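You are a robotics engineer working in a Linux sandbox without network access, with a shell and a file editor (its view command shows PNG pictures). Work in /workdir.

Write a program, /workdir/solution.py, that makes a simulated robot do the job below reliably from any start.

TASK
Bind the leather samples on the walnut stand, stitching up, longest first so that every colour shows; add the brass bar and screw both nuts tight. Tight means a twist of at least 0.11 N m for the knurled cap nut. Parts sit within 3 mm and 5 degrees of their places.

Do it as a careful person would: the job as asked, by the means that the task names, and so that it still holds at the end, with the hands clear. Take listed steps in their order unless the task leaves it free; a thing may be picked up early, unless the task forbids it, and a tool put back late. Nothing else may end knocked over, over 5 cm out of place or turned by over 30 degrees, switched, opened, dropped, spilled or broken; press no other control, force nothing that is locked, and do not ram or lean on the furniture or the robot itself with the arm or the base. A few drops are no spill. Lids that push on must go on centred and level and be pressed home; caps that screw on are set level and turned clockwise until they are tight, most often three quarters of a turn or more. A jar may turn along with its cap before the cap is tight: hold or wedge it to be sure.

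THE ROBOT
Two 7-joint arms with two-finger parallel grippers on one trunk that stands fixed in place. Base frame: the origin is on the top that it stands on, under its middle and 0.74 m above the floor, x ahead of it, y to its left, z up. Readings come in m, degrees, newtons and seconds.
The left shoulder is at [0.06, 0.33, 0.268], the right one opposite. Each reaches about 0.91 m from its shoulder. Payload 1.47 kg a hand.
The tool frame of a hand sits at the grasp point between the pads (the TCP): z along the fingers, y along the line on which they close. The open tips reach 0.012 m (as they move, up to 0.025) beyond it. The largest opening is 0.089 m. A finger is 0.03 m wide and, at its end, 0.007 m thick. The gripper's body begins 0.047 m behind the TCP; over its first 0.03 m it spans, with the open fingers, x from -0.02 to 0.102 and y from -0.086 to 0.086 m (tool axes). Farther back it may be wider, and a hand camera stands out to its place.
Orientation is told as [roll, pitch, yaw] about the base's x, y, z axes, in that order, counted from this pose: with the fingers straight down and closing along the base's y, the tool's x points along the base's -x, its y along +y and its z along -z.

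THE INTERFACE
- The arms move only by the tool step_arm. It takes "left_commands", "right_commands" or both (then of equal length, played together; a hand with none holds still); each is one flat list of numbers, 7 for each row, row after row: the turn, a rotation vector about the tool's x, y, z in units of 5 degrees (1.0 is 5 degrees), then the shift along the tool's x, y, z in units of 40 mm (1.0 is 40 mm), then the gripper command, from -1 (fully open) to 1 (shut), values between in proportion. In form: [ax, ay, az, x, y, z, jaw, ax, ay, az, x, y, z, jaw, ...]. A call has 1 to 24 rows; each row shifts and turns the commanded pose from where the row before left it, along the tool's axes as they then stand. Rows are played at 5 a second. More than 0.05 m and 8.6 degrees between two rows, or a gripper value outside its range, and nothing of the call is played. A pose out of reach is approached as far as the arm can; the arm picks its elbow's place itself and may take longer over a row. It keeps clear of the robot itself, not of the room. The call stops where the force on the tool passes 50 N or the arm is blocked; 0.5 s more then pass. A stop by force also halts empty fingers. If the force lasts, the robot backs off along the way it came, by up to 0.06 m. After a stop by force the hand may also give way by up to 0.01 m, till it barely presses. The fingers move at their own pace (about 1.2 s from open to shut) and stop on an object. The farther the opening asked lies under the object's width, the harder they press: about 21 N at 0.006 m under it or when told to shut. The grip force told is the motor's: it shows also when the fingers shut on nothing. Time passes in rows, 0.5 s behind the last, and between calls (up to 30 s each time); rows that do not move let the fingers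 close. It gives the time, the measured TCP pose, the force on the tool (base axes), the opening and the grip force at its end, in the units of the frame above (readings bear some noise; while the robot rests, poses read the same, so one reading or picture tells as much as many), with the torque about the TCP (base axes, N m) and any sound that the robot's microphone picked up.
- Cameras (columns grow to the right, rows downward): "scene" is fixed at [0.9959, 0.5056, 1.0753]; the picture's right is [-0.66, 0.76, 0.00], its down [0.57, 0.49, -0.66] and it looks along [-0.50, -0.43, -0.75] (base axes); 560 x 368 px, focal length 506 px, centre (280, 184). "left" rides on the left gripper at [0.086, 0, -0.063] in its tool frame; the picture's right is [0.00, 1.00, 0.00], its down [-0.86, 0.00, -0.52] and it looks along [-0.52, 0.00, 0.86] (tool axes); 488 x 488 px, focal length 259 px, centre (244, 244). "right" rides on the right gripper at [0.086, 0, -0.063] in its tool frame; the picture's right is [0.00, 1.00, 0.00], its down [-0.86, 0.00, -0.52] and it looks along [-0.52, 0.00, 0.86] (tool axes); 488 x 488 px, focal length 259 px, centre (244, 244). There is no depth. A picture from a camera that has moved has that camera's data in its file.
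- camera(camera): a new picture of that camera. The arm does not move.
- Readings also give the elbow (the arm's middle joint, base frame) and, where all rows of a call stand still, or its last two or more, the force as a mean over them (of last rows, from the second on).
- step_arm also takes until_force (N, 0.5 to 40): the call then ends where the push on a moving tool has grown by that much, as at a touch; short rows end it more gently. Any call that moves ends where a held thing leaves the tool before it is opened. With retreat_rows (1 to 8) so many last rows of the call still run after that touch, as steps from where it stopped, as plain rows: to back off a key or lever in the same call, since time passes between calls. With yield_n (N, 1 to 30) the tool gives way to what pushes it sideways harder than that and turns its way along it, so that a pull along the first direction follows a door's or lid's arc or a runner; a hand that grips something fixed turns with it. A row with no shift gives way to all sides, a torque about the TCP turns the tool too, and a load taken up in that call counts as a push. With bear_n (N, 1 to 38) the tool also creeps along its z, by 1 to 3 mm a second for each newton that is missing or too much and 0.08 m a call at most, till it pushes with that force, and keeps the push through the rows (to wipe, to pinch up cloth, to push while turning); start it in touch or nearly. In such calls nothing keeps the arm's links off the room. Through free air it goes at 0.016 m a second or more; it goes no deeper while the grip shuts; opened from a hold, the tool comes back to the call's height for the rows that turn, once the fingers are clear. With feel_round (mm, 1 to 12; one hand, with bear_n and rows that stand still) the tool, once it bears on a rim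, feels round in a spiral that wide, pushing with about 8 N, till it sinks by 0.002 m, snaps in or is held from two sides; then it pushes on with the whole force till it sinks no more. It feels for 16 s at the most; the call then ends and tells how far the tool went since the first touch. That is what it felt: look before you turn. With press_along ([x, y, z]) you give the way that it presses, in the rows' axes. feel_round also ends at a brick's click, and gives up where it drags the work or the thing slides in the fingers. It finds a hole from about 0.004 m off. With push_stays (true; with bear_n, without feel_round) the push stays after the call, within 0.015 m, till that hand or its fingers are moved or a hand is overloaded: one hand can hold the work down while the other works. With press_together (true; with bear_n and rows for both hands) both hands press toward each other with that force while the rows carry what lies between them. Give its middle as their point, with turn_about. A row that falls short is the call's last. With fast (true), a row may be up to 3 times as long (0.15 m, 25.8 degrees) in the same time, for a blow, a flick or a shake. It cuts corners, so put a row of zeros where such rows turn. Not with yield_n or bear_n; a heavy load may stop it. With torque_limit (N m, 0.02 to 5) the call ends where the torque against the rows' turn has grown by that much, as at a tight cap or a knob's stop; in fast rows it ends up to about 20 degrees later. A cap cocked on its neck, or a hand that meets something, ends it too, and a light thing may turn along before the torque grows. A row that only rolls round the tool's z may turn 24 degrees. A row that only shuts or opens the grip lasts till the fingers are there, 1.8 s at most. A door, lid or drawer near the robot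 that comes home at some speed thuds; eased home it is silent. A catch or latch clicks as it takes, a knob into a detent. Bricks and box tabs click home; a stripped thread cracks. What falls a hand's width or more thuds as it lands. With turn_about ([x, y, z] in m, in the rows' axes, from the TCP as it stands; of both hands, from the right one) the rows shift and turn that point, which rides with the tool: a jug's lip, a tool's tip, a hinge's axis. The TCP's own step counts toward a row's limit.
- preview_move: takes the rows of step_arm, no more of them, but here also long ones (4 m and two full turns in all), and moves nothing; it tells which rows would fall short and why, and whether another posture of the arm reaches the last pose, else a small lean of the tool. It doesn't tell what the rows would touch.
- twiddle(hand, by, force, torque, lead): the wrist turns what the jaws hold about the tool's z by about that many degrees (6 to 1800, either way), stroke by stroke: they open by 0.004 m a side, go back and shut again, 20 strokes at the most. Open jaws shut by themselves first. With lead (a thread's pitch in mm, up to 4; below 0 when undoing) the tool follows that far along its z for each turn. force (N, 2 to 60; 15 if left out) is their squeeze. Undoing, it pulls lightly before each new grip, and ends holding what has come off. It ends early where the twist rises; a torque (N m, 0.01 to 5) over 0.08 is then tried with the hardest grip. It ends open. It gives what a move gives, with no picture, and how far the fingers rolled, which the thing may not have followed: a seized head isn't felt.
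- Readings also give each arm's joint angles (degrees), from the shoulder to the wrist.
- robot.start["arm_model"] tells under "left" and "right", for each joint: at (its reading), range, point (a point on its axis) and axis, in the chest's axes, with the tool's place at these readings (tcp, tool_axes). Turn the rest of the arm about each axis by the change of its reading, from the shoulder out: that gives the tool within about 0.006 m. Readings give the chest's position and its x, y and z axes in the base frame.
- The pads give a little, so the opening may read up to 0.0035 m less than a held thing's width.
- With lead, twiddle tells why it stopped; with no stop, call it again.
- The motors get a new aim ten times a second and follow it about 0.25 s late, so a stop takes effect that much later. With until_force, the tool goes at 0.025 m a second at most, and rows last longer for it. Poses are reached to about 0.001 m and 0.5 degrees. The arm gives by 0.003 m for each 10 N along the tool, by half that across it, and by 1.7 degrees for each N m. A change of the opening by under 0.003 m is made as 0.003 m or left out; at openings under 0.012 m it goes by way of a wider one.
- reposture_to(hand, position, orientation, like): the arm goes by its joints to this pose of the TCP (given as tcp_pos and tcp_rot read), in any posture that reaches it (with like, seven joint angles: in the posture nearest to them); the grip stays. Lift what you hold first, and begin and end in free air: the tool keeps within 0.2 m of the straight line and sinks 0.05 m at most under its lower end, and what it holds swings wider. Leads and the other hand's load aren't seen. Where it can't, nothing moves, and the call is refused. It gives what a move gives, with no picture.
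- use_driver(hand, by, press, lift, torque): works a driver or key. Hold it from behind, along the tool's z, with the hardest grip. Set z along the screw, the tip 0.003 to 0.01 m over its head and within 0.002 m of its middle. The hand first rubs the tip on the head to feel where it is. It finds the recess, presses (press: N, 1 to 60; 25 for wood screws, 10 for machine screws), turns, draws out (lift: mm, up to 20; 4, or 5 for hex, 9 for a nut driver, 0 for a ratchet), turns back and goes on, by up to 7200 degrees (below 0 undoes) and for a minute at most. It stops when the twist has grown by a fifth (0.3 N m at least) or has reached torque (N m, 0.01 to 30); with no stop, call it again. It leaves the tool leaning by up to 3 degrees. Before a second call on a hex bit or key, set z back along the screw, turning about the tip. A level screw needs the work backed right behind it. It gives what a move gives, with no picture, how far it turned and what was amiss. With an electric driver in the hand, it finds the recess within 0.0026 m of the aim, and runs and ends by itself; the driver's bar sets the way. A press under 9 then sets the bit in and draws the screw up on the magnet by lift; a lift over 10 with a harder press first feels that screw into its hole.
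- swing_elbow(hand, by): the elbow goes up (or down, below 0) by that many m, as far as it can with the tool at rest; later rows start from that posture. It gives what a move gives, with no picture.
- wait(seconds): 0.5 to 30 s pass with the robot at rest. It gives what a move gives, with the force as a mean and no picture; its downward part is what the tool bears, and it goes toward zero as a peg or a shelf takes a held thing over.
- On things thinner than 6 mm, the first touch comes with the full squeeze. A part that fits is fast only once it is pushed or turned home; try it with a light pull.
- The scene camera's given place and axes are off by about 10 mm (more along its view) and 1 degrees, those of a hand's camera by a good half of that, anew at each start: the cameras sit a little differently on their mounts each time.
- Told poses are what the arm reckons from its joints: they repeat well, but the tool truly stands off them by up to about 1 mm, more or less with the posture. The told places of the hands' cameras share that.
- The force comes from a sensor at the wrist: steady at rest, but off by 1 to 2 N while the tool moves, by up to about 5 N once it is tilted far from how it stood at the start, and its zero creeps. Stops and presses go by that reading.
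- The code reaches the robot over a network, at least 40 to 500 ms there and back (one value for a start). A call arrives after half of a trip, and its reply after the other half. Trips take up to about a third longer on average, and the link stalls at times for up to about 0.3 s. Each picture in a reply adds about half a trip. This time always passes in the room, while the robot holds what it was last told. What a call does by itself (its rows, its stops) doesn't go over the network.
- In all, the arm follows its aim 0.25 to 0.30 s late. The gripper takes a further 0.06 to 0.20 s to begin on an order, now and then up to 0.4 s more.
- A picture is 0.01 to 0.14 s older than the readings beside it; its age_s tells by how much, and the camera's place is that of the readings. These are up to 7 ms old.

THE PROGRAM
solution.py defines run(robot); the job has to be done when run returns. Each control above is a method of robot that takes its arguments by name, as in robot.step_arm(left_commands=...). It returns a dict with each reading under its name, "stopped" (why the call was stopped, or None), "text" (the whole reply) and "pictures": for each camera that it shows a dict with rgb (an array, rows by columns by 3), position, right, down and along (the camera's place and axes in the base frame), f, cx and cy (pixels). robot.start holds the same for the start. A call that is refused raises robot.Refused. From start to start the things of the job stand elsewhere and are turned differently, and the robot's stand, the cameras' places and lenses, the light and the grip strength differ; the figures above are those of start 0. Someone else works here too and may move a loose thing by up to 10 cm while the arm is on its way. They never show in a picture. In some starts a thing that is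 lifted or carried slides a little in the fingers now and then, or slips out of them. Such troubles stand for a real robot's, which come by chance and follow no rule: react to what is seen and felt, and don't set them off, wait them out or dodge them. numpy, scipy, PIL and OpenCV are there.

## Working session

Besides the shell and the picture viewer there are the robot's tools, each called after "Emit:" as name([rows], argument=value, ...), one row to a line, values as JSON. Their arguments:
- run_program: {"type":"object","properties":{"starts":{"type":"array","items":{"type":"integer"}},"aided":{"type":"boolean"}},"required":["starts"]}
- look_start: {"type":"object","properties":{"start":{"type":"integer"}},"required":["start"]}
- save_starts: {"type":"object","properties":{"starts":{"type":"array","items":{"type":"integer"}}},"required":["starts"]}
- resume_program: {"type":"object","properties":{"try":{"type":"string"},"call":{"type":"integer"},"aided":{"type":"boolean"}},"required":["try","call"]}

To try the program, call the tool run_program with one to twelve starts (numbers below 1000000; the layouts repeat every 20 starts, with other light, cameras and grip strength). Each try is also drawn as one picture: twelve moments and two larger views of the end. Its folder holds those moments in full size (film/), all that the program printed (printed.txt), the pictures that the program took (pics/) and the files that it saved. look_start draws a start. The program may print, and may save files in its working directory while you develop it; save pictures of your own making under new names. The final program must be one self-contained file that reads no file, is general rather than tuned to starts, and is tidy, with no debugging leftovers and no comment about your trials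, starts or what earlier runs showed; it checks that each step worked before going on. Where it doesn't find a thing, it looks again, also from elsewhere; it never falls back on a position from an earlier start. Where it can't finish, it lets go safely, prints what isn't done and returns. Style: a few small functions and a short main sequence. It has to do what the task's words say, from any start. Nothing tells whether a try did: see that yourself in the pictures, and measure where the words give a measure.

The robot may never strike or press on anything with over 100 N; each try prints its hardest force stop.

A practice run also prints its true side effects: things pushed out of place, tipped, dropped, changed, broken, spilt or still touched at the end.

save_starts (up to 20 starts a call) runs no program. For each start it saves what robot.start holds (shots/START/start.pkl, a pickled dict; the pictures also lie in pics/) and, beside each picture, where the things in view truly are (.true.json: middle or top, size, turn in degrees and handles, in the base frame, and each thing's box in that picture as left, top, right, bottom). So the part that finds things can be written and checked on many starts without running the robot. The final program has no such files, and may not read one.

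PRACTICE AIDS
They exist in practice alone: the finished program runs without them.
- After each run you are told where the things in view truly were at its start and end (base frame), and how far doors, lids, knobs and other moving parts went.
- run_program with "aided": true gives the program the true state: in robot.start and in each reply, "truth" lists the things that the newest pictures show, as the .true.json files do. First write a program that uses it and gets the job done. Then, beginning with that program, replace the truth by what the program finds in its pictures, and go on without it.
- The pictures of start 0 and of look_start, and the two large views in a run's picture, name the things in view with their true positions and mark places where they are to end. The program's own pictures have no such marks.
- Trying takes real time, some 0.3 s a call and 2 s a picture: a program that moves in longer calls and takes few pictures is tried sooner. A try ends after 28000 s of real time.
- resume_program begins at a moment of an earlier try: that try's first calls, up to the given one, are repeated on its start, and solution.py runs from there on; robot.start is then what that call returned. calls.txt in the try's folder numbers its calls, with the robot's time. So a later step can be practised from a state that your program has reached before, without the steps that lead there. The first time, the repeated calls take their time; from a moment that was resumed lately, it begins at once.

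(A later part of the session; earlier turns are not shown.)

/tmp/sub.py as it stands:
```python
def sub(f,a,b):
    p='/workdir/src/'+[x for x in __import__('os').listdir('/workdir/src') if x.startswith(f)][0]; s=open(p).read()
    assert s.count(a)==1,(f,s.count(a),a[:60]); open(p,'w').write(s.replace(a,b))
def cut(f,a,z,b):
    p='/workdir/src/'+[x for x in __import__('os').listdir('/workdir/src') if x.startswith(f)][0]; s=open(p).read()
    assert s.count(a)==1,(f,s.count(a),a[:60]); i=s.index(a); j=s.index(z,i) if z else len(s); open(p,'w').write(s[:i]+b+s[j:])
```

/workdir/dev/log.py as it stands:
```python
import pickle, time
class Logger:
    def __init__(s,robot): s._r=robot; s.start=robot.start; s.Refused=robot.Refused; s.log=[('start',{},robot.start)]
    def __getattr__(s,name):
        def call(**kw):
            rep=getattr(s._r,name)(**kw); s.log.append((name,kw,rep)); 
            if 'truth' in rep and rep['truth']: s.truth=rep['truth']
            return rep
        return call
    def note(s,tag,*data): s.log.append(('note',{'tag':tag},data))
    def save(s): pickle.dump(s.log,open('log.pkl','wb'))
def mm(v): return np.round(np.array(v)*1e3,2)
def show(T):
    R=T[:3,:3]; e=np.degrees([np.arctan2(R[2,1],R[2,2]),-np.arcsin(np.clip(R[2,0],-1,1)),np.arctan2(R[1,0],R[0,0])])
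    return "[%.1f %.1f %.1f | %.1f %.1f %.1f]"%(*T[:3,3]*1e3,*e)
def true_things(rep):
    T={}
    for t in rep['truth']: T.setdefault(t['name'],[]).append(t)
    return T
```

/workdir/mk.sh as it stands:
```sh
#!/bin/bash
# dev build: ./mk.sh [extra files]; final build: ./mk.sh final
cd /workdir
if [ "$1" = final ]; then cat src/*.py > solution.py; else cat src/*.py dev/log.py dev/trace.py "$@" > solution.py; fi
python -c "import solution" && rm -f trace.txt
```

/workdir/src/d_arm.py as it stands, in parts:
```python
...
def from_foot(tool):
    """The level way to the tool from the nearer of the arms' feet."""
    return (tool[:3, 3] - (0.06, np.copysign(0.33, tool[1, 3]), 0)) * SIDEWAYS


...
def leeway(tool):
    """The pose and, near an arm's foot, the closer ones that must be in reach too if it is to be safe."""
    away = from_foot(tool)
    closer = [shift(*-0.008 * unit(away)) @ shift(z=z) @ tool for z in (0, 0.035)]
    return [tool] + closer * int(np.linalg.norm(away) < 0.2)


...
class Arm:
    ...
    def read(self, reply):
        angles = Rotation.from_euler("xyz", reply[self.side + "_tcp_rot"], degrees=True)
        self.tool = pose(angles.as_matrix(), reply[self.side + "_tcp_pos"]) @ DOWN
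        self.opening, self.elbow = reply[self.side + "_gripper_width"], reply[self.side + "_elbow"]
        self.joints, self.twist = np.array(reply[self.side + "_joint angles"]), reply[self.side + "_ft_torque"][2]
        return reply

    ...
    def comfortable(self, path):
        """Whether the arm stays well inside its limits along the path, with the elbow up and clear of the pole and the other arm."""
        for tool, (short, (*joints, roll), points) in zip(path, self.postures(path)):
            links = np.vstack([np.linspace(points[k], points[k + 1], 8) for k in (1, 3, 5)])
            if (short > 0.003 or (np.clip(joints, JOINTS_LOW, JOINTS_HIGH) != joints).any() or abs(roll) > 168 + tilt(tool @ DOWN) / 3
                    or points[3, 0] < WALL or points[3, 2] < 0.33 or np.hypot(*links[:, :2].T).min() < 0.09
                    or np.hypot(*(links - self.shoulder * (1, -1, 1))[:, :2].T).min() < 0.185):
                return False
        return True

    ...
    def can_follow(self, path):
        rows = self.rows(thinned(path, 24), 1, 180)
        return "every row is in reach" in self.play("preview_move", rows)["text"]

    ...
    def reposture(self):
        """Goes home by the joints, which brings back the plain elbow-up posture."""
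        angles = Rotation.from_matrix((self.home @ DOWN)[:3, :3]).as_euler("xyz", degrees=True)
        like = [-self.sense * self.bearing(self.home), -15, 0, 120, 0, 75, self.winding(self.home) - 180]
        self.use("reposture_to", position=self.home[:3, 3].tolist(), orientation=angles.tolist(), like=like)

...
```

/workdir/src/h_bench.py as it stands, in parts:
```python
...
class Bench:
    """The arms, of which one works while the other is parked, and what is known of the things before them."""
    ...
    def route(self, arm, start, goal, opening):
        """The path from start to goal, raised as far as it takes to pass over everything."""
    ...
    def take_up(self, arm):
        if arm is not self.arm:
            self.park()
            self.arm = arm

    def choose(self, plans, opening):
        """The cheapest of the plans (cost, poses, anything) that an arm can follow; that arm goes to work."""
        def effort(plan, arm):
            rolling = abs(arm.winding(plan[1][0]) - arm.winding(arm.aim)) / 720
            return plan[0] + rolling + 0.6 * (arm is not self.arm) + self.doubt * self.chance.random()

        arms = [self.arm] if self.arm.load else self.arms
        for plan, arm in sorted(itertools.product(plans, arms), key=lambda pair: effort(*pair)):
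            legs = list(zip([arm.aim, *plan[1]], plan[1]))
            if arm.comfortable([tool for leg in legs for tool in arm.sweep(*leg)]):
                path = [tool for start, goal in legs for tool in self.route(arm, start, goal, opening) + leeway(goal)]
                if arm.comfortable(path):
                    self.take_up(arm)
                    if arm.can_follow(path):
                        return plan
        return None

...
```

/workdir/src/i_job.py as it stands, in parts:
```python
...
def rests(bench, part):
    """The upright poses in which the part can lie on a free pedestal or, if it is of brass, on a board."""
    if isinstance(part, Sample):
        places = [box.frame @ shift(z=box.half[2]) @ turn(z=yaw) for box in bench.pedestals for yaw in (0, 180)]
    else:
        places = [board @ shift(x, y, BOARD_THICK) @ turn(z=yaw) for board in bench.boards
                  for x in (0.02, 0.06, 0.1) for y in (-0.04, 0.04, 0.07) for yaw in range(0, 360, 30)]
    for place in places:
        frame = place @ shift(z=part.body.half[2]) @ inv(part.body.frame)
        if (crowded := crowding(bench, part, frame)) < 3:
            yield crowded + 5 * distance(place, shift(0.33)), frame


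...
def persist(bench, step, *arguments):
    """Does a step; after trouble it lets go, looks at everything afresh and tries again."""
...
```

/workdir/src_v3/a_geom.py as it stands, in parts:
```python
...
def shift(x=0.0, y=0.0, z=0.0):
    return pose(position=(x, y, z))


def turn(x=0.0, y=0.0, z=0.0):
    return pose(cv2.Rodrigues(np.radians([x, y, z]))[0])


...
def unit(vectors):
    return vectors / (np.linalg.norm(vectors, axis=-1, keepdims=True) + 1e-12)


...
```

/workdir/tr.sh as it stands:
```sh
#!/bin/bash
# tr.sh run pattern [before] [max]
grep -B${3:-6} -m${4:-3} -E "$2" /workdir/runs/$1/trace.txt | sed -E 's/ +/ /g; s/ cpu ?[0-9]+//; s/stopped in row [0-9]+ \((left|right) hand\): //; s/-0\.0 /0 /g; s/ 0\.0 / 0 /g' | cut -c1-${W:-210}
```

Emit:
run_program(starts=[41,44,45,47,58,42,46,3,5,10,16,19], aided=true)

```text
start 41: the program ran to its end; ended at 2258 s after 1255 calls; force stops 0; side effects: none; picture: runs/033_start41/film.png
truly, at the start (base frame, m): walnut sample stand middle [0.311, 0.062, 0.044], turned 91.0 degrees; black leather sample middle [0.228, 0.245, 0.019], turned 90.0 degrees; red leather sample middle [0.237, -0.068, 0.019], turned 93.0 degrees; blue leather sample middle [0.24, -0.233, 0.019], turned 93.0 degrees; brown leather sample middle [0.211, 0.163, 0.019], turned 90.0 degrees; green leather sample middle [0.225, -0.151, 0.019], turned 93.0 degrees; orange leather sample middle [0.389, -0.143, 0.019], turned 93.0 degrees; grey leather sample middle [0.375, 0.163, 0.019], turned 90.0 degrees; yellow leather sample middle [0.402, -0.224, 0.019], turned 93.0 degrees; pink leather sample middle [0.398, -0.06, 0.019], turned 93.0 degrees; cream leather sample middle [0.388, 0.245, 0.019],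 turned 90.0 degrees; brass binding bar middle [0.295, 0.328, 0.012], turned -155.0 degrees; knurled cap nut middle [0.115, 0.224, 0.007], turned 176.0 degrees; knurled cap nut middle [0.162, 0.309, 0.015], turned -49.0 degrees; short divider middle [0.391, -0.328, 0.025], turned -180.0 degrees; short divider middle [0.391, -0.37, 0.025], turned -180.0 degrees
truly, at the end (base frame, m): walnut sample stand middle [0.31, 0.062, 0.044], turned 91.0 degrees; black leather sample middle [0.306, 0.062, 0.022], turned 90.0 degrees; red leather sample middle [0.301, 0.063, 0.026], turned 90.0 degrees; blue leather sample middle [0.295, 0.062, 0.031], turned 90.0 degrees; brown leather sample middle [0.29, 0.062, 0.036], turned 90.0 degrees; green leather sample middle [0.285, 0.062, 0.041], turned 90.0 degrees; orange leather sample middle [0.279, 0.061, 0.046], turned 90.0 degrees; grey leather sample middle [0.273, 0.062, 0.051], turned 90.0 degrees; yellow leather sample middle [0.268, 0.062, 0.056], turned 90.0 degrees; pink leather sample middle [0.263, 0.062, 0.061], turned 91.0 degrees; cream leather sample middle [0.257, 0.062, 0.066], turned 90.0 degrees; brass binding bar middle [0.245, 0.062, 0.073], turned -90.0 degrees; knurled cap nut middle [0.244, 0.08, 0.084], turned 123.0 degrees; knurled cap nut middle [0.245, 0.044, 0.084], turned 133.0 degrees; long divider middle [0.416, -0.62, 0.025], turned 90.0 degrees; letter n type middle [0.287, 0.577, 0.02], turned 90.0 degrees
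Trouble: sample 1 slipped out of the fingers.
Trouble: sample 3 slipped out of the fingers.
Trouble: sample 3 has shifted in the fingers.
Trouble: the second nut slipped out of the fingers.
Trouble: the second nut slipped out of the fingers.
The samples are bound and both nuts are tight.

start 44: the program ran to its end; ended at 1415 s after 742 calls; force stops 0; side effects: none; picture: runs/033_start44/film.png
truly, at the start (base frame, m): walnut sample stand middle [0.231, 0.046, 0.044], turned 93.0 degrees; black leather sample middle [0.24, 0.234, 0.019], turned 91.0 degrees; red leather sample middle [0.185, -0.081, 0.019], turned 91.0 degrees; blue leather sample middle [0.184, -0.245, 0.019], turned 91.0 degrees; brown leather sample middle [0.224, 0.152, 0.019], turned 91.0 degrees; green leather sample middle [0.171, -0.163, 0.019], turned 91.0 degrees; orange leather sample middle [0.336, -0.159, 0.019], turned 91.0 degrees; grey leather sample middle [0.388, 0.153, 0.019], turned 91.0 degrees; yellow leather sample middle [0.347, -0.241, 0.019], turned 91.0 degrees; pink leather sample middle [0.347, -0.077, 0.019], turned 91.0 degrees; cream leather sample middle [0.401, 0.235, 0.019], turned 91.0 degrees; brass binding bar middle [0.453, 0.318, 0.012], turned 75.0 degrees; knurled cap nut middle [0.164, 0.325, 0.015], turned -30.0 degrees; knurled cap nut middle [0.328, 0.367, 0.007], turned 134.0 degrees; sample board middle [0.308, 0.234, 0.008], turned 91.0 degrees; red dauber middle [0.281, -0.33, 0.058], turned 90.0 degrees
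truly, at the end (base frame, m): walnut sample stand middle [0.231, 0.047, 0.044], turned 91.0 degrees; black leather sample middle [0.228, 0.047, 0.022], turned 91.0 degrees; red leather sample middle [0.223, 0.047, 0.026], turned 91.0 degrees; blue leather sample middle [0.217, 0.047, 0.031], turned 91.0 degrees; brown leather sample middle [0.211, 0.046, 0.036], turned 92.0 degrees; green leather sample middle [0.205, 0.047, 0.041], turned 91.0 degrees; orange leather sample middle [0.199, 0.046, 0.046], turned 91.0 degrees; grey leather sample middle [0.194, 0.046, 0.051], turned 91.0 degrees; yellow leather sample middle [0.189, 0.046, 0.056], turned 91.0 degrees; pink leather sample middle [0.183, 0.046, 0.061], turned 91.0 degrees; cream leather sample middle [0.178, 0.046, 0.066], turned 91.0 degrees; brass binding bar middle [0.165, 0.046, 0.073], turned -89.0 degrees; knurled cap nut middle [0.165, 0.064, 0.084], turned 160.0 degrees; knurled cap nut middle [0.166, 0.028, 0.084], turned -33.0 degrees; long divider middle [0.416, -0.62, 0.025], turned 90.0 degrees; letter n type middle [0.287, 0.577, 0.02], turned 90.0 degrees
The samples are bound and both nuts are tight.

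start 45: the program ran to its end; ended at 1289 s after 756 calls; force stops 0; side effects: none; picture: runs/033_start45/film.png
truly, at the start (base frame, m): walnut sample stand middle [0.282, 0.062, 0.044], turned 87.0 degrees; black leather sample middle [0.241, 0.247, 0.019], turned 91.0 degrees; red leather sample middle [0.23, -0.079, 0.019], turned 89.0 degrees; blue leather sample middle [0.222, -0.243, 0.019], turned 89.0 degrees; brown leather sample middle [0.226, 0.164, 0.019], turned 91.0 degrees; green leather sample middle [0.212, -0.161, 0.019], turned 89.0 degrees; orange leather sample middle [0.376, -0.164, 0.019], turned 89.0 degrees; grey leather sample middle [0.39, 0.167, 0.019], turned 91.0 degrees; yellow leather sample middle [0.384, -0.246, 0.019], turned 89.0 degrees; pink leather sample middle [0.391, -0.082, 0.019], turned 89.0 degrees; cream leather sample middle [0.402, 0.249, 0.019], turned 91.0 degrees; brass binding bar middle [0.093, 0.125, 0.004], turned -95.0 degrees; knurled cap nut middle [0.26, 0.351, 0.015], turned -84.0 degrees; knurled cap nut middle [0.177, 0.31, 0.015], turned -13.0 degrees; sample board middle [0.309, 0.248, 0.008], turned 91.0 degrees; short divider middle [0.391, -0.328, 0.025], turned -180.0 degrees
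truly, at the end (base frame, m): walnut sample stand middle [0.281, 0.062, 0.044], turned 88.0 degrees; black leather sample middle [0.279, 0.062, 0.022], turned 88.0 degrees; red leather sample middle [0.272, 0.062, 0.026], turned 88.0 degrees; blue leather sample middle [0.267, 0.063, 0.031], turned 88.0 degrees; brown leather sample middle [0.262, 0.061, 0.036], turned 86.0 degrees; green leather sample middle [0.257, 0.063, 0.041], turned 88.0 degrees; orange leather sample middle [0.25, 0.063, 0.046], turned 87.0 degrees; grey leather sample middle [0.245, 0.064, 0.051], turned 88.0 degrees; yellow leather sample middle [0.24, 0.063, 0.056], turned 87.0 degrees; pink leather sample middle [0.234, 0.063, 0.061], turned 87.0 degrees; cream leather sample middle [0.229, 0.064, 0.066], turned 87.0 degrees; brass binding bar middle [0.217, 0.065, 0.073], turned -93.0 degrees; knurled cap nut middle [0.216, 0.047, 0.084], turned 97.0 degrees; knurled cap nut middle [0.217, 0.083, 0.084], turned 159.0 degrees; long divider middle [0.416, -0.62, 0.025], turned 90.0 degrees; long divider stand middle [0.416, -0.62, 0.009], turned 90.0 degrees
The samples are bound and both nuts are tight.

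start 47: the program ran to its end; ended at 1787 s after 1201 calls; force stops 0; side effects: none; picture: runs/033_start47/film.png
truly, at the start (base frame, m): walnut sample stand middle [0.232, 0.069, 0.044], turned 90.0 degrees; black leather sample middle [0.228, 0.245, 0.019], turned 90.0 degrees; red leather sample middle [0.182, -0.034, 0.019], turned 91.0 degrees; blue leather sample middle [0.18, -0.198, 0.019], turned 91.0 degrees; brown leather sample middle [0.212, 0.163, 0.019], turned 90.0 degrees; green leather sample middle [0.167, -0.117, 0.019], turned 91.0 degrees; orange leather sample middle [0.332, -0.113, 0.019], turned 91.0 degrees; grey leather sample middle [0.375, 0.163, 0.019], turned 90.0 degrees; yellow leather sample middle [0.343, -0.195, 0.019], turned 91.0 degrees; pink leather sample middle [0.343, -0.031, 0.019], turned 91.0 degrees; cream leather sample middle [0.388, 0.245, 0.019], turned 90.0 degrees; brass binding bar middle [0.072, 0.149, 0.004], turned -122.0 degrees; knurled cap nut middle [0.269, 0.296, 0.015], turned 75.0 degrees; knurled cap nut middle [0.183, 0.37, 0.011], turned 99.0 degrees; short divider middle [0.391, -0.328, 0.025], turned -180.0 degrees; short divider middle [0.391, -0.37, 0.025], turned -180.0 degrees
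truly, at the end (base frame, m): walnut sample stand middle [0.232, 0.069, 0.044], turned 90.0 degrees; black leather sample middle [0.229, 0.249, 0.019], turned 91.0 degrees; red leather sample middle [0.182, -0.034, 0.019], turned 91.0 degrees; blue leather sample middle [0.18, -0.198, 0.019], turned 91.0 degrees; brown leather sample middle [0.212, 0.163, 0.019], turned 90.0 degrees; green leather sample middle [0.167, -0.117, 0.019], turned 91.0 degrees; orange leather sample middle [0.332, -0.113, 0.019], turned 91.0 degrees; grey leather sample middle [0.375, 0.163, 0.019], turned 90.0 degrees; yellow leather sample middle [0.343, -0.195, 0.019], turned 91.0 degrees; pink leather sample middle [0.343, -0.031, 0.019], turned 91.0 degrees; cream leather sample middle [0.389, 0.245, 0.019], turned 90.0 degrees; brass binding bar middle [0.072, 0.149, 0.004], turned -122.0 degrees; knurled cap nut middle [0.269, 0.296, 0.015], turned 75.0 degrees; knurled cap nut middle [0.183, 0.37, 0.011], turned 100.0 degrees; long divider middle [0.416, -0.62, 0.025], turned 90.0 degrees; letter n type middle [0.287, 0.577, 0.02], turned 90.0 degrees
Trouble: sample 1 does not come to lie well.
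Trouble: sample 1 does not come to lie well.
Trouble: sample 1 does not come to lie well.
Trouble: sample 1 slipped out of the fingers.
Trouble: sample 1 does not come to lie well.
Trouble: sample 1 does not come to lie well.
Trouble: sample 1 does not come to lie well.
Trouble: sample 1 does not come to lie well.
Trouble: sample 1 does not come to lie well.
Trouble: sample 1 slipped out of the fingers.
Not done: sample 1, sample 2, sample 3, sample 4, sample 5, sample 6, sample 7, sample 8, sample 9, sample 10, the bar, the first nut, the second nut

start 58: the program ran to its end; ended at 1707 s after 1150 calls; force stops 0; side effects: none; picture: runs/033_start58/film.png
truly, at the start (base frame, m): walnut sample stand middle [0.244, 0.05, 0.044], turned 94.0 degrees; black leather sample middle [0.231, 0.25, 0.019], turned 89.0 degrees; red leather sample middle [0.245, -0.063, 0.019], turned 90.0 degrees; blue leather sample middle [0.24, -0.227, 0.019], turned 90.0 degrees; brown leather sample middle [0.212, 0.168, 0.019], turned 89.0 degrees; green leather sample middle [0.229, -0.145, 0.019], turned 90.0 degrees; orange leather sample middle [0.393, -0.145, 0.019], turned 90.0 degrees; grey leather sample middle [0.376, 0.165, 0.019], turned 89.0 degrees; yellow leather sample middle [0.402, -0.227, 0.019], turned 90.0 degrees; pink leather sample middle [0.407, -0.063, 0.019], turned 90.0 degrees; cream leather sample middle [0.391, 0.246, 0.019], turned 89.0 degrees; brass binding bar middle [0.263, 0.352, 0.012], turned -160.0 degrees; knurled cap nut middle [0.164, 0.316, 0.015], turned -135.0 degrees; knurled cap nut middle [0.1, 0.239, 0.007], turned -146.0 degrees; short divider middle [0.391, -0.328, 0.025], turned -180.0 degrees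; short divider middle [0.391, -0.37, 0.025], turned -180.0 degrees
truly, at the end (base frame, m): walnut sample stand middle [0.244, 0.05, 0.044], turned 94.0 degrees; black leather sample middle [0.229, 0.251, 0.019], turned 89.0 degrees; red leather sample middle [0.245, -0.063, 0.019], turned 90.0 degrees; blue leather sample middle [0.24, -0.227, 0.019], turned 90.0 degrees; brown leather sample middle [0.212, 0.168, 0.019], turned 89.0 degrees; green leather sample middle [0.229, -0.145, 0.019], turned 90.0 degrees; orange leather sample middle [0.393, -0.145, 0.019], turned 90.0 degrees; grey leather sample middle [0.376, 0.165, 0.019], turned 89.0 degrees; yellow leather sample middle [0.402, -0.227, 0.019], turned 90.0 degrees; pink leather sample middle [0.407, -0.063, 0.019], turned 90.0 degrees; cream leather sample middle [0.391, 0.247, 0.019], turned 89.0 degrees; brass binding bar middle [0.263, 0.352, 0.012], turned -160.0 degrees; knurled cap nut middle [0.164, 0.316, 0.015], turned -135.0 degrees; knurled cap nut middle [0.1, 0.239, 0.007], turned -146.0 degrees; long divider middle [0.416, -0.62, 0.025], turned 90.0 degrees; long divider stand middle [0.416, -0.62, 0.009], turned 90.0 degrees
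Trouble: sample 1 does not come to lie well.
Trouble: sample 1 does not come to lie well.
Trouble: there is no place to put sample 1 down.
Trouble: sample 1 does not come to lie well.
Trouble: sample 1 does not come to lie well.
Trouble: sample 1 does not come to lie well.
Trouble: sample 1 does not come to lie well.
Trouble: sample 1 does not come to lie well.
Trouble: sample 1 does not come to lie well.
Trouble: sample 1 does not come to lie well.
Not done: sample 1, sample 2, sample 3, sample 4, sample 5, sample 6, sample 7, sample 8, sample 9, sample 10, the bar, the first nut, the second nut

start 42: the program ran to its end; ended at 1498 s after 1096 calls; force stops 0; side effects: none; picture: runs/033_start42/film.png
truly, at the start (base frame, m): walnut sample stand middle [0.27, 0.052, 0.044], turned 97.0 degrees; black leather sample middle [0.23, 0.246, 0.019], turned 90.0 degrees; red leather sample middle [0.22, -0.06, 0.019], turned 90.0 degrees; blue leather sample middle [0.215, -0.224, 0.019], turned 90.0 degrees; brown leather sample middle [0.214, 0.164, 0.019], turned 90.0 degrees; green leather sample middle [0.204, -0.142, 0.019], turned 90.0 degrees; orange leather sample middle [0.368, -0.142, 0.019], turned 90.0 degrees; grey leather sample middle [0.377, 0.164, 0.019], turned 90.0 degrees; yellow leather sample middle [0.377, -0.224, 0.019], turned 90.0 degrees; pink leather sample middle [0.382, -0.06, 0.019], turned 90.0 degrees; cream leather sample middle [0.391, 0.246, 0.019], turned 90.0 degrees; brass binding bar middle [0.212, 0.352, 0.012], turned -141.0 degrees; knurled cap nut middle [0.488, 0.169, 0.007], turned 18.0 degrees; knurled cap nut middle [0.415, 0.066, 0.007], turned 80.0 degrees; short divider middle [0.391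, -0.328, 0.025], turned -180.0 degrees; short divider middle [0.391, -0.37, 0.025], turned -180.0 degrees
truly, at the end (base frame, m): walnut sample stand middle [0.27, 0.052, 0.044], turned 97.0 degrees; black leather sample middle [0.23, 0.248, 0.019], turned 91.0 degrees; red leather sample middle [0.22, -0.06, 0.019], turned 90.0 degrees; blue leather sample middle [0.215, -0.224, 0.019], turned 90.0 degrees; brown leather sample middle [0.214, 0.164, 0.019], turned 90.0 degrees; green leather sample middle [0.204, -0.142, 0.019], turned 90.0 degrees; orange leather sample middle [0.368, -0.142, 0.019], turned 90.0 degrees; grey leather sample middle [0.377, 0.164, 0.019], turned 90.0 degrees; yellow leather sample middle [0.377, -0.224, 0.019], turned 90.0 degrees; pink leather sample middle [0.382, -0.06, 0.019], turned 90.0 degrees; cream leather sample middle [0.391, 0.246, 0.019], turned 90.0 degrees; brass binding bar middle [0.212, 0.352, 0.012], turned -141.0 degrees; knurled cap nut middle [0.488, 0.169, 0.007], turned 18.0 degrees; knurled cap nut middle [0.415, 0.066, 0.007], turned 80.0 degrees; long divider middle [0.416, -0.62, 0.025], turned 90.0 degrees; long divider stand middle [0.416, -0.62, 0.009], turned 90.0 degrees
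Trouble: sample 1 does not come to lie well.
Trouble: sample 1 does not come to lie well.
Trouble: sample 1 does not come to lie well.
Trouble: sample 1 does not come to lie well.
Trouble: sample 1 does not come to lie well.
Trouble: sample 1 does not come to lie well.
Trouble: sample 1 does not come to lie well.
Trouble: sample 1 does not come to lie well.
Trouble: sample 1 does not come to lie well.
Trouble: sample 1 does not come to lie well.
Not done: sample 1, sample 2, sample 3, sample 4, sample 5, sample 6, sample 7, sample 8, sample 9, sample 10, the bar, the first nut, the second nut

start 46: the program ran to its end; ended at 1537 s after 980 calls; force stops 0; side effects: none; picture: runs/033_start46/film.png
truly, at the start (base frame, m): walnut sample stand middle [0.23, 0.065, 0.044], turned 90.0 degrees; black leather sample middle [0.228, 0.245, 0.019], turned 90.0 degrees; red leather sample middle [0.242, -0.072, 0.019], turned 90.0 degrees; blue leather sample middle [0.237, -0.236, 0.019], turned 90.0 degrees; brown leather sample middle [0.211, 0.163, 0.019], turned 90.0 degrees; green leather sample middle [0.226, -0.154, 0.019], turned 90.0 degrees; orange leather sample middle [0.39, -0.154, 0.019], turned 90.0 degrees; grey leather sample middle [0.375, 0.163, 0.019], turned 90.0 degrees; yellow leather sample middle [0.399, -0.236, 0.019], turned 90.0 degrees; pink leather sample middle [0.404, -0.072, 0.019], turned 90.0 degrees; cream leather sample middle [0.388, 0.245, 0.019], turned 90.0 degrees; brass binding bar middle [0.467, 0.295, 0.004], turned 93.0 degrees; knurled cap nut middle [0.292, 0.371, 0.009], turned -5.0 degrees; knurled cap nut middle [0.249, 0.303, 0.015], turned 179.0 degrees; sample board middle [0.296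, 0.245, 0.008], turned 90.0 degrees; short divider middle [0.391, -0.328, 0.025], turned -180.0 degrees
truly, at the end (base frame, m): walnut sample stand middle [0.23, 0.065, 0.044], turned 90.0 degrees; black leather sample middle [0.229, 0.246, 0.019], turned 90.0 degrees; red leather sample middle [0.242, -0.072, 0.019], turned 90.0 degrees; blue leather sample middle [0.237, -0.236, 0.019], turned 90.0 degrees; brown leather sample middle [0.212, 0.163, 0.019], turned 90.0 degrees; green leather sample middle [0.226, -0.154, 0.019], turned 90.0 degrees; orange leather sample middle [0.39, -0.154, 0.019], turned 90.0 degrees; grey leather sample middle [0.375, 0.163, 0.019], turned 90.0 degrees; yellow leather sample middle [0.399, -0.236, 0.019], turned 90.0 degrees; pink leather sample middle [0.404, -0.072, 0.019], turned 90.0 degrees; cream leather sample middle [0.389, 0.245, 0.019], turned 90.0 degrees; brass binding bar middle [0.467, 0.295, 0.004], turned 93.0 degrees; knurled cap nut middle [0.292, 0.371, 0.009], turned -5.0 degrees; knurled cap nut middle [0.249, 0.303, 0.015], turned 179.0 degrees; long divider middle [0.416, -0.62, 0.025], turned 90.0 degrees; letter n type middle [0.287, 0.577, 0.02], turned 90.0 degrees
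Trouble: sample 1 does not come to lie well.
Trouble: sample 1 does not come to lie well.
Trouble: sample 1 does not come to lie well.
Trouble: sample 1 does not come to lie well.
Trouble: sample 1 does not come to lie well.
Trouble: sample 1 slipped out of the fingers.
Trouble: sample 1 is out of reach.
Trouble: sample 1 is not to be seen.
Trouble: sample 1 does not come to lie well.
Trouble: sample 1 does not come to lie well.
Not done: sample 1, sample 2, sample 3, sample 4, sample 5, sample 6, sample 7, sample 8, sample 9, sample 10, the bar, the first nut, the second nut

start 3: the program ran to its end; ended at 1912 s after 1363 calls; force stops 0; side effects: none; picture: runs/033_start3/film.png
truly, at the start (base frame, m): walnut sample stand middle [0.244, 0.055, 0.044], turned 88.0 degrees; black leather sample middle [0.228, 0.245, 0.019], turned 90.0 degrees; red leather sample middle [0.214, -0.062, 0.019], turned 84.0 degrees; blue leather sample middle [0.193, -0.225, 0.019], turned 84.0 degrees; brown leather sample middle [0.211, 0.163, 0.019], turned 90.0 degrees; green leather sample middle [0.19, -0.142, 0.019], turned 84.0 degrees; orange leather sample middle [0.353, -0.158, 0.019], turned 84.0 degrees; grey leather sample middle [0.375, 0.163, 0.019], turned 90.0 degrees; yellow leather sample middle [0.354, -0.24, 0.019], turned 84.0 degrees; pink leather sample middle [0.375, -0.077, 0.019], turned 84.0 degrees; cream leather sample middle [0.388, 0.245, 0.019], turned 90.0 degrees; brass binding bar middle [0.315, 0.321, 0.012], turned 127.0 degrees; knurled cap nut middle [0.461, 0.348, 0.007], turned -21.0 degrees; knurled cap nut middle [0.095, 0.175, 0.007], turned 69.0 degrees; short divider middle [0.391, -0.328, 0.025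], turned -180.0 degrees; short divider middle [0.391, -0.37, 0.025], turned -180.0 degrees
truly, at the end (base frame, m): walnut sample stand middle [0.244, 0.055, 0.044], turned 88.0 degrees; black leather sample middle [0.229, 0.246, 0.019], turned 90.0 degrees; red leather sample middle [0.214, -0.062, 0.019], turned 84.0 degrees; blue leather sample middle [0.193, -0.225, 0.019], turned 84.0 degrees; brown leather sample middle [0.212, 0.163, 0.019], turned 90.0 degrees; green leather sample middle [0.19, -0.142, 0.019], turned 84.0 degrees; orange leather sample middle [0.353, -0.158, 0.019], turned 84.0 degrees; grey leather sample middle [0.375, 0.163, 0.019], turned 90.0 degrees; yellow leather sample middle [0.354, -0.24, 0.019], turned 84.0 degrees; pink leather sample middle [0.375, -0.077, 0.019], turned 84.0 degrees; cream leather sample middle [0.389, 0.245, 0.019], turned 90.0 degrees; brass binding bar middle [0.315, 0.321, 0.012], turned 127.0 degrees; knurled cap nut middle [0.461, 0.348, 0.007], turned -21.0 degrees; knurled cap nut middle [0.095, 0.175, 0.007], turned 69.0 degrees; long divider middle [0.416, -0.62, 0.025], turned 90.0 degrees; letter n type middle [0.287, 0.577, 0.02], turned 90.0 degrees
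Trouble: sample 1 does not come to lie well.
Trouble: sample 1 does not come to lie well.
Trouble: sample 1 does not come to lie well.
Trouble: sample 1 does not come to lie well.
Trouble: sample 1 does not come to lie well.
Trouble: sample 1 does not come to lie well.
Trouble: sample 1 does not come to lie well.
Trouble: sample 1 does not come to lie well.
Trouble: sample 1 does not come to lie well.
Trouble: sample 1 does not come to lie well.
Not done: sample 1, sample 2, sample 3, sample 4, sample 5, sample 6, sample 7, sample 8, sample 9, sample 10, the bar, the first nut, the second nut

start 5: the program ran to its end; ended at 1156 s after 739 calls; force stops 0; side effects: none; picture: runs/033_start5/film.png
truly, at the start (base frame, m): walnut sample stand middle [0.282, 0.062, 0.044], turned 87.0 degrees; black leather sample middle [0.241, 0.247, 0.019], turned 91.0 degrees; red leather sample middle [0.23, -0.079, 0.019], turned 89.0 degrees; blue leather sample middle [0.222, -0.243, 0.019], turned 89.0 degrees; brown leather sample middle [0.226, 0.164, 0.019], turned 91.0 degrees; green leather sample middle [0.212, -0.161, 0.019], turned 89.0 degrees; orange leather sample middle [0.376, -0.164, 0.019], turned 89.0 degrees; grey leather sample middle [0.39, 0.167, 0.019], turned 91.0 degrees; yellow leather sample middle [0.384, -0.246, 0.019], turned 89.0 degrees; pink leather sample middle [0.391, -0.082, 0.019], turned 89.0 degrees; cream leather sample middle [0.402, 0.249, 0.019], turned 91.0 degrees; brass binding bar middle [0.093, 0.125, 0.004], turned -95.0 degrees; knurled cap nut middle [0.26, 0.351, 0.015], turned -84.0 degrees; knurled cap nut middle [0.177, 0.31, 0.015], turned -13.0 degrees; short divider middle [0.391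, -0.328, 0.025], turned -180.0 degrees; short divider middle [0.391, -0.37, 0.025], turned -180.0 degrees
truly, at the end (base frame, m): walnut sample stand middle [0.281, 0.062, 0.044], turned 87.0 degrees; black leather sample middle [0.277, 0.062, 0.022], turned 87.0 degrees; red leather sample middle [0.272, 0.063, 0.026], turned 87.0 degrees; blue leather sample middle [0.267, 0.063, 0.031], turned 87.0 degrees; brown leather sample middle [0.261, 0.063, 0.036], turned 88.0 degrees; green leather sample middle [0.256, 0.064, 0.041], turned 87.0 degrees; orange leather sample middle [0.25, 0.063, 0.046], turned 87.0 degrees; grey leather sample middle [0.245, 0.064, 0.051], turned 87.0 degrees; yellow leather sample middle [0.239, 0.064, 0.056], turned 87.0 degrees; pink leather sample middle [0.234, 0.064, 0.061], turned 87.0 degrees; cream leather sample middle [0.229, 0.064, 0.066], turned 87.0 degrees; long divider middle [0.416, -0.62, 0.025], turned 90.0 degrees; long divider stand middle [0.416, -0.62, 0.009], turned 90.0 degrees; walnut shoe-care box middle [0.27, -0.62, 0.022], turned 90.0 degrees; short divider middle [0.391, -0.412, 0.025], turned -180.0 degrees; short divider middle [0.391, -0.37, 0.025], turned -180.0 degrees
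The samples are bound and both nuts are tight.

start 10: the program ran to its end; ended at 1399 s after 816 calls; force stops 0; side effects: none; picture: runs/033_start10/film.png
truly, at the start (base frame, m): walnut sample stand middle [0.302, 0.06, 0.044], turned 89.0 degrees; black leather sample middle [0.252, 0.242, 0.019], turned 91.0 degrees; red leather sample middle [0.217, -0.08, 0.019], turned 90.0 degrees; blue leather sample middle [0.211, -0.244, 0.019], turned 90.0 degrees; brown leather sample middle [0.237, 0.16, 0.019], turned 91.0 degrees; green leather sample middle [0.2, -0.162, 0.019], turned 90.0 degrees; orange leather sample middle [0.365, -0.162, 0.019], turned 90.0 degrees; grey leather sample middle [0.401, 0.163, 0.019], turned 91.0 degrees; yellow leather sample middle [0.374, -0.244, 0.019], turned 90.0 degrees; pink leather sample middle [0.379, -0.081, 0.019], turned 90.0 degrees; cream leather sample middle [0.413, 0.245, 0.019], turned 91.0 degrees; brass binding bar middle [0.176, 0.319, 0.012], turned 152.0 degrees; knurled cap nut middle [0.092, 0.057, 0.007], turned -71.0 degrees; knurled cap nut middle [0.436, 0.375, 0.009], turned 179.0 degrees; short divider middle [0.391, -0.328, 0.025], turned -180.0 degrees; short divider middle [0.391, -0.37, 0.025], turned -180.0 degrees
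truly, at the end (base frame, m): walnut sample stand middle [0.3, 0.06, 0.044], turned 89.0 degrees; black leather sample middle [0.297, 0.059, 0.022], turned 89.0 degrees; red leather sample middle [0.291, 0.06, 0.026], turned 89.0 degrees; blue leather sample middle [0.286, 0.06, 0.031], turned 89.0 degrees; brown leather sample middle [0.281, 0.059, 0.036], turned 89.0 degrees; green leather sample middle [0.276, 0.06, 0.041], turned 89.0 degrees; orange leather sample middle [0.269, 0.059, 0.046], turned 89.0 degrees; grey leather sample middle [0.265, 0.059, 0.051], turned 89.0 degrees; yellow leather sample middle [0.259, 0.059, 0.056], turned 89.0 degrees; pink leather sample middle [0.253, 0.059, 0.061], turned 89.0 degrees; cream leather sample middle [0.248, 0.06, 0.066], turned 89.0 degrees; brass binding bar middle [0.235, 0.06, 0.073], turned -91.0 degrees; knurled cap nut middle [0.235, 0.079, 0.084], turned -170.0 degrees; knurled cap nut middle [0.235, 0.043, 0.084], turned 118.0 degrees; long divider middle [0.416, -0.62, 0.025], turned 90.0 degrees; letter n type middle [0.287, 0.577, 0.02], turned 90.0 degrees
The samples are bound and both nuts are tight.

start 16: the program ran to its end; ended at 1238 s after 725 calls; force stops 0; side effects: none; picture: runs/033_start16/film.png
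truly, at the start (base frame, m): walnut sample stand middle [0.284, 0.05, 0.044], turned 87.0 degrees; black leather sample middle [0.252, 0.24, 0.019], turned 91.0 degrees; red leather sample middle [0.25, -0.078, 0.019], turned 90.0 degrees; blue leather sample middle [0.245, -0.242, 0.019], turned 90.0 degrees; brown leather sample middle [0.237, 0.158, 0.019], turned 91.0 degrees; green leather sample middle [0.234, -0.16, 0.019], turned 90.0 degrees; orange leather sample middle [0.398, -0.159, 0.019], turned 90.0 degrees; grey leather sample middle [0.401, 0.162, 0.019], turned 91.0 degrees; yellow leather sample middle [0.408, -0.241, 0.019], turned 90.0 degrees; pink leather sample middle [0.411, -0.077, 0.019], turned 90.0 degrees; cream leather sample middle [0.412, 0.244, 0.019], turned 91.0 degrees; brass binding bar middle [0.103, 0.097, 0.004], turned 170.0 degrees; knurled cap nut middle [0.101, 0.035, 0.007], turned -100.0 degrees; knurled cap nut middle [0.423, 0.013, 0.007], turned 174.0 degrees; red dauber middle [0.281, -0.33, 0.058], turned 90.0 degrees; short divider middle [0.391, -0.328, 0.025], turned -180.0 degrees
truly, at the end (base frame, m): walnut sample stand middle [0.283, 0.049, 0.044], turned 87.0 degrees; black leather sample middle [0.279, 0.048, 0.022], turned 87.0 degrees; red leather sample middle [0.274, 0.049, 0.026], turned 87.0 degrees; blue leather sample middle [0.268, 0.051, 0.031], turned 87.0 degrees; brown leather sample middle [0.263, 0.051, 0.036], turned 87.0 degrees; green leather sample middle [0.258, 0.051, 0.041], turned 87.0 degrees; orange leather sample middle [0.252, 0.05, 0.046], turned 87.0 degrees; grey leather sample middle [0.246, 0.05, 0.051], turned 87.0 degrees; yellow leather sample middle [0.241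, 0.05, 0.056], turned 87.0 degrees; pink leather sample middle [0.235, 0.051, 0.061], turned 87.0 degrees; cream leather sample middle [0.231, 0.051, 0.066], turned 87.0 degrees; brass binding bar middle [0.217, 0.053, 0.073], turned -93.0 degrees; knurled cap nut middle [0.219, 0.07, 0.084], turned -125.0 degrees; long divider middle [0.416, -0.62, 0.025], turned 90.0 degrees; letter n type middle [0.287, 0.577, 0.02], turned 90.0 degrees; letter a type middle [0.287, 0.523, 0.02], turned 90.0 degrees
The samples are bound and both nuts are tight.

start 19: the program ran to its end; ended at 1642 s after 1182 calls; force stops 0; side effects: none; picture: runs/033_start19/film.png
truly, at the start (base frame, m): walnut sample stand middle [0.305, 0.055, 0.044], turned 86.0 degrees; black leather sample middle [0.228, 0.245, 0.019], turned 90.0 degrees; red leather sample middle [0.219, -0.072, 0.019], turned 95.0 degrees; blue leather sample middle [0.229, -0.236, 0.019], turned 95.0 degrees; brown leather sample middle [0.211, 0.163, 0.019], turned 90.0 degrees; green leather sample middle [0.21, -0.155, 0.019], turned 95.0 degrees; orange leather sample middle [0.374, -0.14, 0.019], turned 95.0 degrees; grey leather sample middle [0.375, 0.163, 0.019], turned 90.0 degrees; yellow leather sample middle [0.39, -0.221, 0.019], turned 95.0 degrees; pink leather sample middle [0.38, -0.058, 0.019], turned 95.0 degrees; cream leather sample middle [0.388, 0.245, 0.019], turned 90.0 degrees; brass binding bar middle [0.456, 0.331, 0.011], turned -179.0 degrees; knurled cap nut middle [0.054, 0.087, 0.007], turned -67.0 degrees; knurled cap nut middle [0.461, 0.253, 0.011], turned -104.0 degrees; short divider middle [0.391, -0.328, 0.025], turned -180.0 degrees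; short divider middle [0.391, -0.37, 0.025], turned -180.0 degrees
truly, at the end (base frame, m): walnut sample stand middle [0.305, 0.055, 0.044], turned 86.0 degrees; black leather sample middle [0.254, 0.239, 0.019], turned 90.0 degrees; red leather sample middle [0.219, -0.072, 0.019], turned 95.0 degrees; blue leather sample middle [0.229, -0.236, 0.019], turned 95.0 degrees; brown leather sample middle [0.211, 0.163, 0.019], turned 90.0 degrees; green leather sample middle [0.21, -0.155, 0.019], turned 95.0 degrees; orange leather sample middle [0.374, -0.14, 0.019], turned 95.0 degrees; grey leather sample middle [0.375, 0.163, 0.019], turned 90.0 degrees; yellow leather sample middle [0.39, -0.221, 0.019], turned 95.0 degrees; pink leather sample middle [0.38, -0.058, 0.019], turned 95.0 degrees; cream leather sample middle [0.388, 0.245, 0.019], turned 90.0 degrees; brass binding bar middle [0.457, 0.331, 0.011], turned -180.0 degrees; knurled cap nut middle [0.054, 0.087, 0.007], turned -67.0 degrees; knurled cap nut middle [0.461, 0.254, 0.01], turned -102.0 degrees; long divider middle [0.416, -0.62, 0.025], turned 90.0 degrees; letter n type middle [0.287, 0.577, 0.02], turned 90.0 degrees
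Trouble: sample 1 slipped out of the fingers.
Trouble: sample 1 does not come to lie well.
Trouble: sample 1 does not come to lie well.
Trouble: sample 1 does not come to lie well.
Trouble: sample 1 slipped out of the fingers.
Trouble: sample 1 does not come to lie well.
Trouble: sample 1 does not come to lie well.
Trouble: sample 1 does not come to lie well.
Trouble: sample 1 does not come to lie well.
Trouble: sample 1 slipped out of the fingers.
Not done: sample 1, sample 2, sample 3, sample 4, sample 5, sample 6, sample 7, sample 8, sample 9, sample 10, the bar, the first nut, the second nut
```

```bash
cd /workdir; W=200 ./tr.sh 033_start3 'does not come' 45 1 | grep -v -E 'picture|refit|stitch|locate' | head -24; echo; W=200 ./tr.sh 029_start47 'pick_up -> True sample 1' 9 1 | grep -v -E 'picture|refit|stitch'
```

```text
[ 159.3 #96] pick_up -> True sample 1
[ 159.3 #96] put_down .
[ 159.3 #97] choose 12 -> right 2.58 [225.7 245.9 34.9 | -179.8 -14.7 -179.8]
[ 164.9 #101] stopped right the force on the tool changed by as muc [225.8 245.9 34.9 | -179.8 -14.7 -179.6] goal [225.7 245.9 28.9 | -179.8 -14.7 -179.8] twist 0.0
[ 166.2 #102] choose 6 -> right NONE
[ 166.2 #103] choose 91 -> right 0.33 [225.8 245.9 35.1 | 180.0 -15.0 -179.8]
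[ 176.7 #111] pick_up -> True sample 1
[ 176.7 #111] put_down .
[ 176.7 #112] choose 12 -> right 2.58 [225.5 245.9 35.9 | 180.0 -14.9 -180.0]
[ 182.7 #116] stopped right the force on the tool changed by as muc [225.8 246.0 36.5 | 180.0 -15.0 179.9] goal [225.5 245.9 29.9 | 180.0 -14.9 -180.0] twist -0.01
[ 183.9 #117] choose 6 -> right NONE
[ 183.9 #118] choose 91 -> right 0.33 [225.8 245.9 35.1 | 180.0 -15.0 -179.8]
[ 194.9 #126] pick_up -> True sample 1
[ 194.9 #126] put_down .
[ 194.9 #127] choose 12 -> right 2.58 [225.6 245.9 34.8 | 180.0 -15.0 -179.8]
[ 200.7 #131] stopped right the force on the tool changed by as muc [225.7 246.2 34.8 | 180.0 -15.0 -179.7] goal [225.6 245.9 28.8 | 180.0 -15.0 -179.8] twist 0.0
[ 202.0 #132] choose 6 -> right NONE
[ 202.0 #133] choose 91 -> right 0.33 [225.8 245.9 35.1 | 180.0 -15.0 -179.8]
[ 212.3 #141] pick_up -> True sample 1
[ 212.3 #141] put_down .
[ 212.3 #142] choose 12 -> right 2.58 [225.7 245.9 34.7 | -180.0 -14.9 -180.0]
[ 218.2 #146] stopped right the force on the tool changed by as muc [225.4 246.5 34.9 | 180.0 -14.8 180.0] goal [225.7 245.9 28.7 | -180.0 -14.9 -180.0] twist -0.02
[ 219.4 #147] choose 6 -> right NONE
[ 219.4 #148] choose 91 -> right 0.33 [225.8 245.9 35.1 | 180.0 -15.0 -179.8]

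[ 136.7 #76] pick_up -> False sample 1 @[165.5 245.4 21.9 | 0 0 -0.1]
[ 136.7 #76] locate -> None sample 1 @[165.5 245.4 21.0 | 0 0 -0.1]
[ 136.7 #77] choose 6 -> right 1.08 [229.5 245.3 36.6 | -180.0 0 179.9] [231.4 68.9 39.4 | -180.0 0 180.0]
[ 146.8 #85] pick_up -> True sample 1
```

```bash
cd /workdir; cat > /tmp/e7.py <<'EOF'
exec(open('/tmp/sub.py').read())
cut('h_','''                path = [tool for start, goal in legs''','''        return None''','''                routes = [self.route(arm, start, goal, opening) + [goal] for start, goal in legs]
                if arm.comfortable(sum(routes, [])):
                    self.take_up(arm)
                    if arm.can_follow([tool for route in routes for tool in route + leeway(route[-1])]):
                        return plan
''')
sub('d_','''    """The pose and, near an arm's foot, the closer ones that must be in reach too if it is to be safe."""
    away = from_foot(tool)
    closer = [shift(*-0.008 * unit(away)) @ shift(z=z) @ tool for z in (0, 0.035)]
    return [tool] + closer * int(np.linalg.norm(away) < 0.2)
''','''    """Near an arm's foot, the closer poses that must be in reach too if this one is to be safe."""
    away = from_foot(tool)
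    return [shift(*-0.008 * unit(away)) @ shift(z=z) @ tool for z in (0, 0.035) if np.linalg.norm(away) < 0.2]
''')
sub('d_','.min() < 0.185','.min() < 0.175')
sub('i_','''        places = [box.frame @ shift(z=box.half[2]) @ turn(z=yaw) for box in bench.pedestals for yaw in (0, 180)]
''','''        places = [box.frame @ shift(*box.half * (along, 0, 1)) @ turn(z=yaw)
                  for box in bench.pedestals for along in (-0.3, 0.3) for yaw in (0, 180)]
''')
EOF
python /tmp/e7.py; cat > dev/x7.py <<'EOF'
def experiment(robot):
    b = Bench(robot)
    for arm in b.arms[::-1]: arm.reposture()
    persist(b, bind, b.parts[0])
EOF
./mk.sh dev/x7.py; for s in 41 44 45 5 10 16; do echo == $s; W=170 ./tr.sh 033_start$s 'pick_up|>>>|drag|use swing|stopped [a-z]+ (None|the arm)' 0 400 | awk '/the bar/{f=1} f' | grep -v '^--' | cut -d']' -f2- | tr '\n' '|' | cut -c1-1200; echo; done
```

```text
== 41
 pick_up -> True the bar| pick_up -> True the first nut| pick_up -> True the first nut| pick_up -> True the second nut| >>> Trouble: the second nut slipped out of the fingers.| use swing_elbow {'by': 0.1} -> None None [241.8 76.7 125.6 | -175.4 3.8 57.8] 88.8| use swing_elbow {'by': 0.1} -> None None [237.3 86.5 125.7 | -175.8 2.3 72.1] 88.8| use swing_elbow {'by': 0.1} -> None None [232.0 102.9 125.4 | -177.5 0.5 92.3] 88.8| use swing_elbow {'by': 0.1} -> None None [229.3 108.8 125.3 | -177.8 0.1 99.3] 88.8| use swing_elbow {'by': 0.1} -> None None [375.3 570.6 319.0 | -179.8 0 -94.3] 88.8| pick_up -> True the second nut| >>> Trouble: the second nut slipped out of the fingers.| drag . the second nut @[243.0 115.3 9.5 | 0 90.0 130.0]| pick_up -> True the second nut| pick_up -> True the second nut| pick_up -> False the second nut @[407.9 -101.1 17.7 | 0 90.0 -10.0]| pick_up -> True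 the second nut| pick_up -> True the second nut| >>> The samples are bound and both nuts are tight.|

== 44
 pick_up -> True the bar| pick_up -> True the first nut| pick_up -> True the first nut| pick_up -> True the second nut| pick_up -> True the second nut| >>> The samples are bound and both nuts are tight.| use swing_elbow {'by': 0.1} -> None None [372.1 572.5 319.1 | -179.9 0.1 -100.4] 88.3|

== 45
 pick_up -> True the bar| pick_up -> True the first nut| pick_up -> True the second nut| pick_up -> True the second nut| >>> The samples are bound and both nuts are tight.|

== 5
 pick_up -> True the bar| pick_up -> True the first nut| pick_up -> True the second nut| pick_up -> True the second nut| >>> The samples are bound and both nuts are tight.|

== 10
 pick_up -> True the bar| pick_up -> True the bar| pick_up -> True the first nut| pick_up -> True the first nut| pick_up -> True the second nut| pick_up -> True the second nut| >>> The samples are bound and both nuts are tight.|

== 16
 pick_up -> True the bar| pick_up -> True the first nut| pick_up -> True the second nut| pick_up -> True the second nut| >>> The samples are bound and both nuts are tight.|
```

Emit:
run_program(starts=[3,58], aided=true)

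```text
start 3: the program ran to its end; ended at 157 s after 98 calls; force stops 0; side effects: none; picture: runs/034_start3/film.png
truly, at the start (base frame, m): walnut sample stand middle [0.244, 0.055, 0.044], turned 88.0 degrees; black leather sample middle [0.228, 0.245, 0.019], turned 90.0 degrees; red leather sample middle [0.214, -0.062, 0.019], turned 84.0 degrees; blue leather sample middle [0.193, -0.225, 0.019], turned 84.0 degrees; brown leather sample middle [0.211, 0.163, 0.019], turned 90.0 degrees; green leather sample middle [0.19, -0.142, 0.019], turned 84.0 degrees; orange leather sample middle [0.353, -0.158, 0.019], turned 84.0 degrees; grey leather sample middle [0.375, 0.163, 0.019], turned 90.0 degrees; yellow leather sample middle [0.354, -0.24, 0.019], turned 84.0 degrees; pink leather sample middle [0.375, -0.077, 0.019], turned 84.0 degrees; cream leather sample middle [0.388, 0.245, 0.019], turned 90.0 degrees; brass binding bar middle [0.315, 0.321, 0.012], turned 127.0 degrees; knurled cap nut middle [0.461, 0.348, 0.007], turned -21.0 degrees; knurled cap nut middle [0.095, 0.175, 0.007], turned 69.0 degrees; short divider middle [0.391, -0.328, 0.025], turned -180.0 degrees; short divider middle [0.391, -0.37, 0.025], turned -180.0 degrees
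truly, at the end (base frame, m): walnut sample stand middle [0.244, 0.055, 0.044], turned 88.0 degrees; black leather sample middle [0.242, 0.056, 0.022], turned 88.0 degrees; red leather sample middle [0.214, -0.062, 0.019], turned 84.0 degrees; blue leather sample middle [0.193, -0.225, 0.019], turned 84.0 degrees; brown leather sample middle [0.212, 0.163, 0.019], turned 90.0 degrees; green leather sample middle [0.19, -0.142, 0.019], turned 84.0 degrees; orange leather sample middle [0.353, -0.158, 0.019], turned 84.0 degrees; grey leather sample middle [0.375, 0.163, 0.019], turned 90.0 degrees; yellow leather sample middle [0.354, -0.24, 0.019], turned 84.0 degrees; pink leather sample middle [0.375, -0.077, 0.019], turned 84.0 degrees; cream leather sample middle [0.389, 0.245, 0.019], turned 90.0 degrees; brass binding bar middle [0.315, 0.321, 0.012], turned 127.0 degrees; knurled cap nut middle [0.461, 0.348, 0.007], turned -21.0 degrees; knurled cap nut middle [0.095, 0.175, 0.007], turned 69.0 degrees; sample board middle [0.296, 0.245, 0.008], turned 90.0 degrees; sample board middle [0.279, -0.151, 0.008], turned 84.0 degrees

start 58: the program ran to its end; ended at 161 s after 97 calls; force stops 0; side effects: none; picture: runs/034_start58/film.png
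truly, at the start (base frame, m): walnut sample stand middle [0.244, 0.05, 0.044], turned 94.0 degrees; black leather sample middle [0.231, 0.25, 0.019], turned 89.0 degrees; red leather sample middle [0.245, -0.063, 0.019], turned 90.0 degrees; blue leather sample middle [0.24, -0.227, 0.019], turned 90.0 degrees; brown leather sample middle [0.212, 0.168, 0.019], turned 89.0 degrees; green leather sample middle [0.229, -0.145, 0.019], turned 90.0 degrees; orange leather sample middle [0.393, -0.145, 0.019], turned 90.0 degrees; grey leather sample middle [0.376, 0.165, 0.019], turned 89.0 degrees; yellow leather sample middle [0.402, -0.227, 0.019], turned 90.0 degrees; pink leather sample middle [0.407, -0.063, 0.019], turned 90.0 degrees; cream leather sample middle [0.391, 0.246, 0.019], turned 89.0 degrees; brass binding bar middle [0.263, 0.352, 0.012], turned -160.0 degrees; knurled cap nut middle [0.164, 0.316, 0.015], turned -135.0 degrees; knurled cap nut middle [0.1, 0.239, 0.007], turned -146.0 degrees; short divider middle [0.391, -0.328, 0.025], turned -180.0 degrees; short divider middle [0.391, -0.37, 0.025], turned -180.0 degrees
truly, at the end (base frame, m): walnut sample stand middle [0.243, 0.05, 0.044], turned 94.0 degrees; black leather sample middle [0.24, 0.049, 0.022], turned 94.0 degrees; red leather sample middle [0.245, -0.063, 0.019], turned 90.0 degrees; blue leather sample middle [0.24, -0.227, 0.019], turned 90.0 degrees; brown leather sample middle [0.212, 0.168, 0.019], turned 89.0 degrees; green leather sample middle [0.229, -0.145, 0.019], turned 90.0 degrees; orange leather sample middle [0.393, -0.145, 0.019], turned 90.0 degrees; grey leather sample middle [0.376, 0.165, 0.019], turned 89.0 degrees; yellow leather sample middle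 [0.402, -0.227, 0.019], turned 90.0 degrees; pink leather sample middle [0.407, -0.063, 0.019], turned 90.0 degrees; cream leather sample middle [0.391, 0.246, 0.019], turned 89.0 degrees; brass binding bar middle [0.263, 0.352, 0.012], turned -160.0 degrees; knurled cap nut middle [0.164, 0.316, 0.015], turned -135.0 degrees; knurled cap nut middle [0.1, 0.239, 0.007], turned -146.0 degrees; sample board middle [0.299, 0.248, 0.008], turned 89.0 degrees; sample board middle [0.319, -0.145, 0.008], turned 90.0 degrees
```

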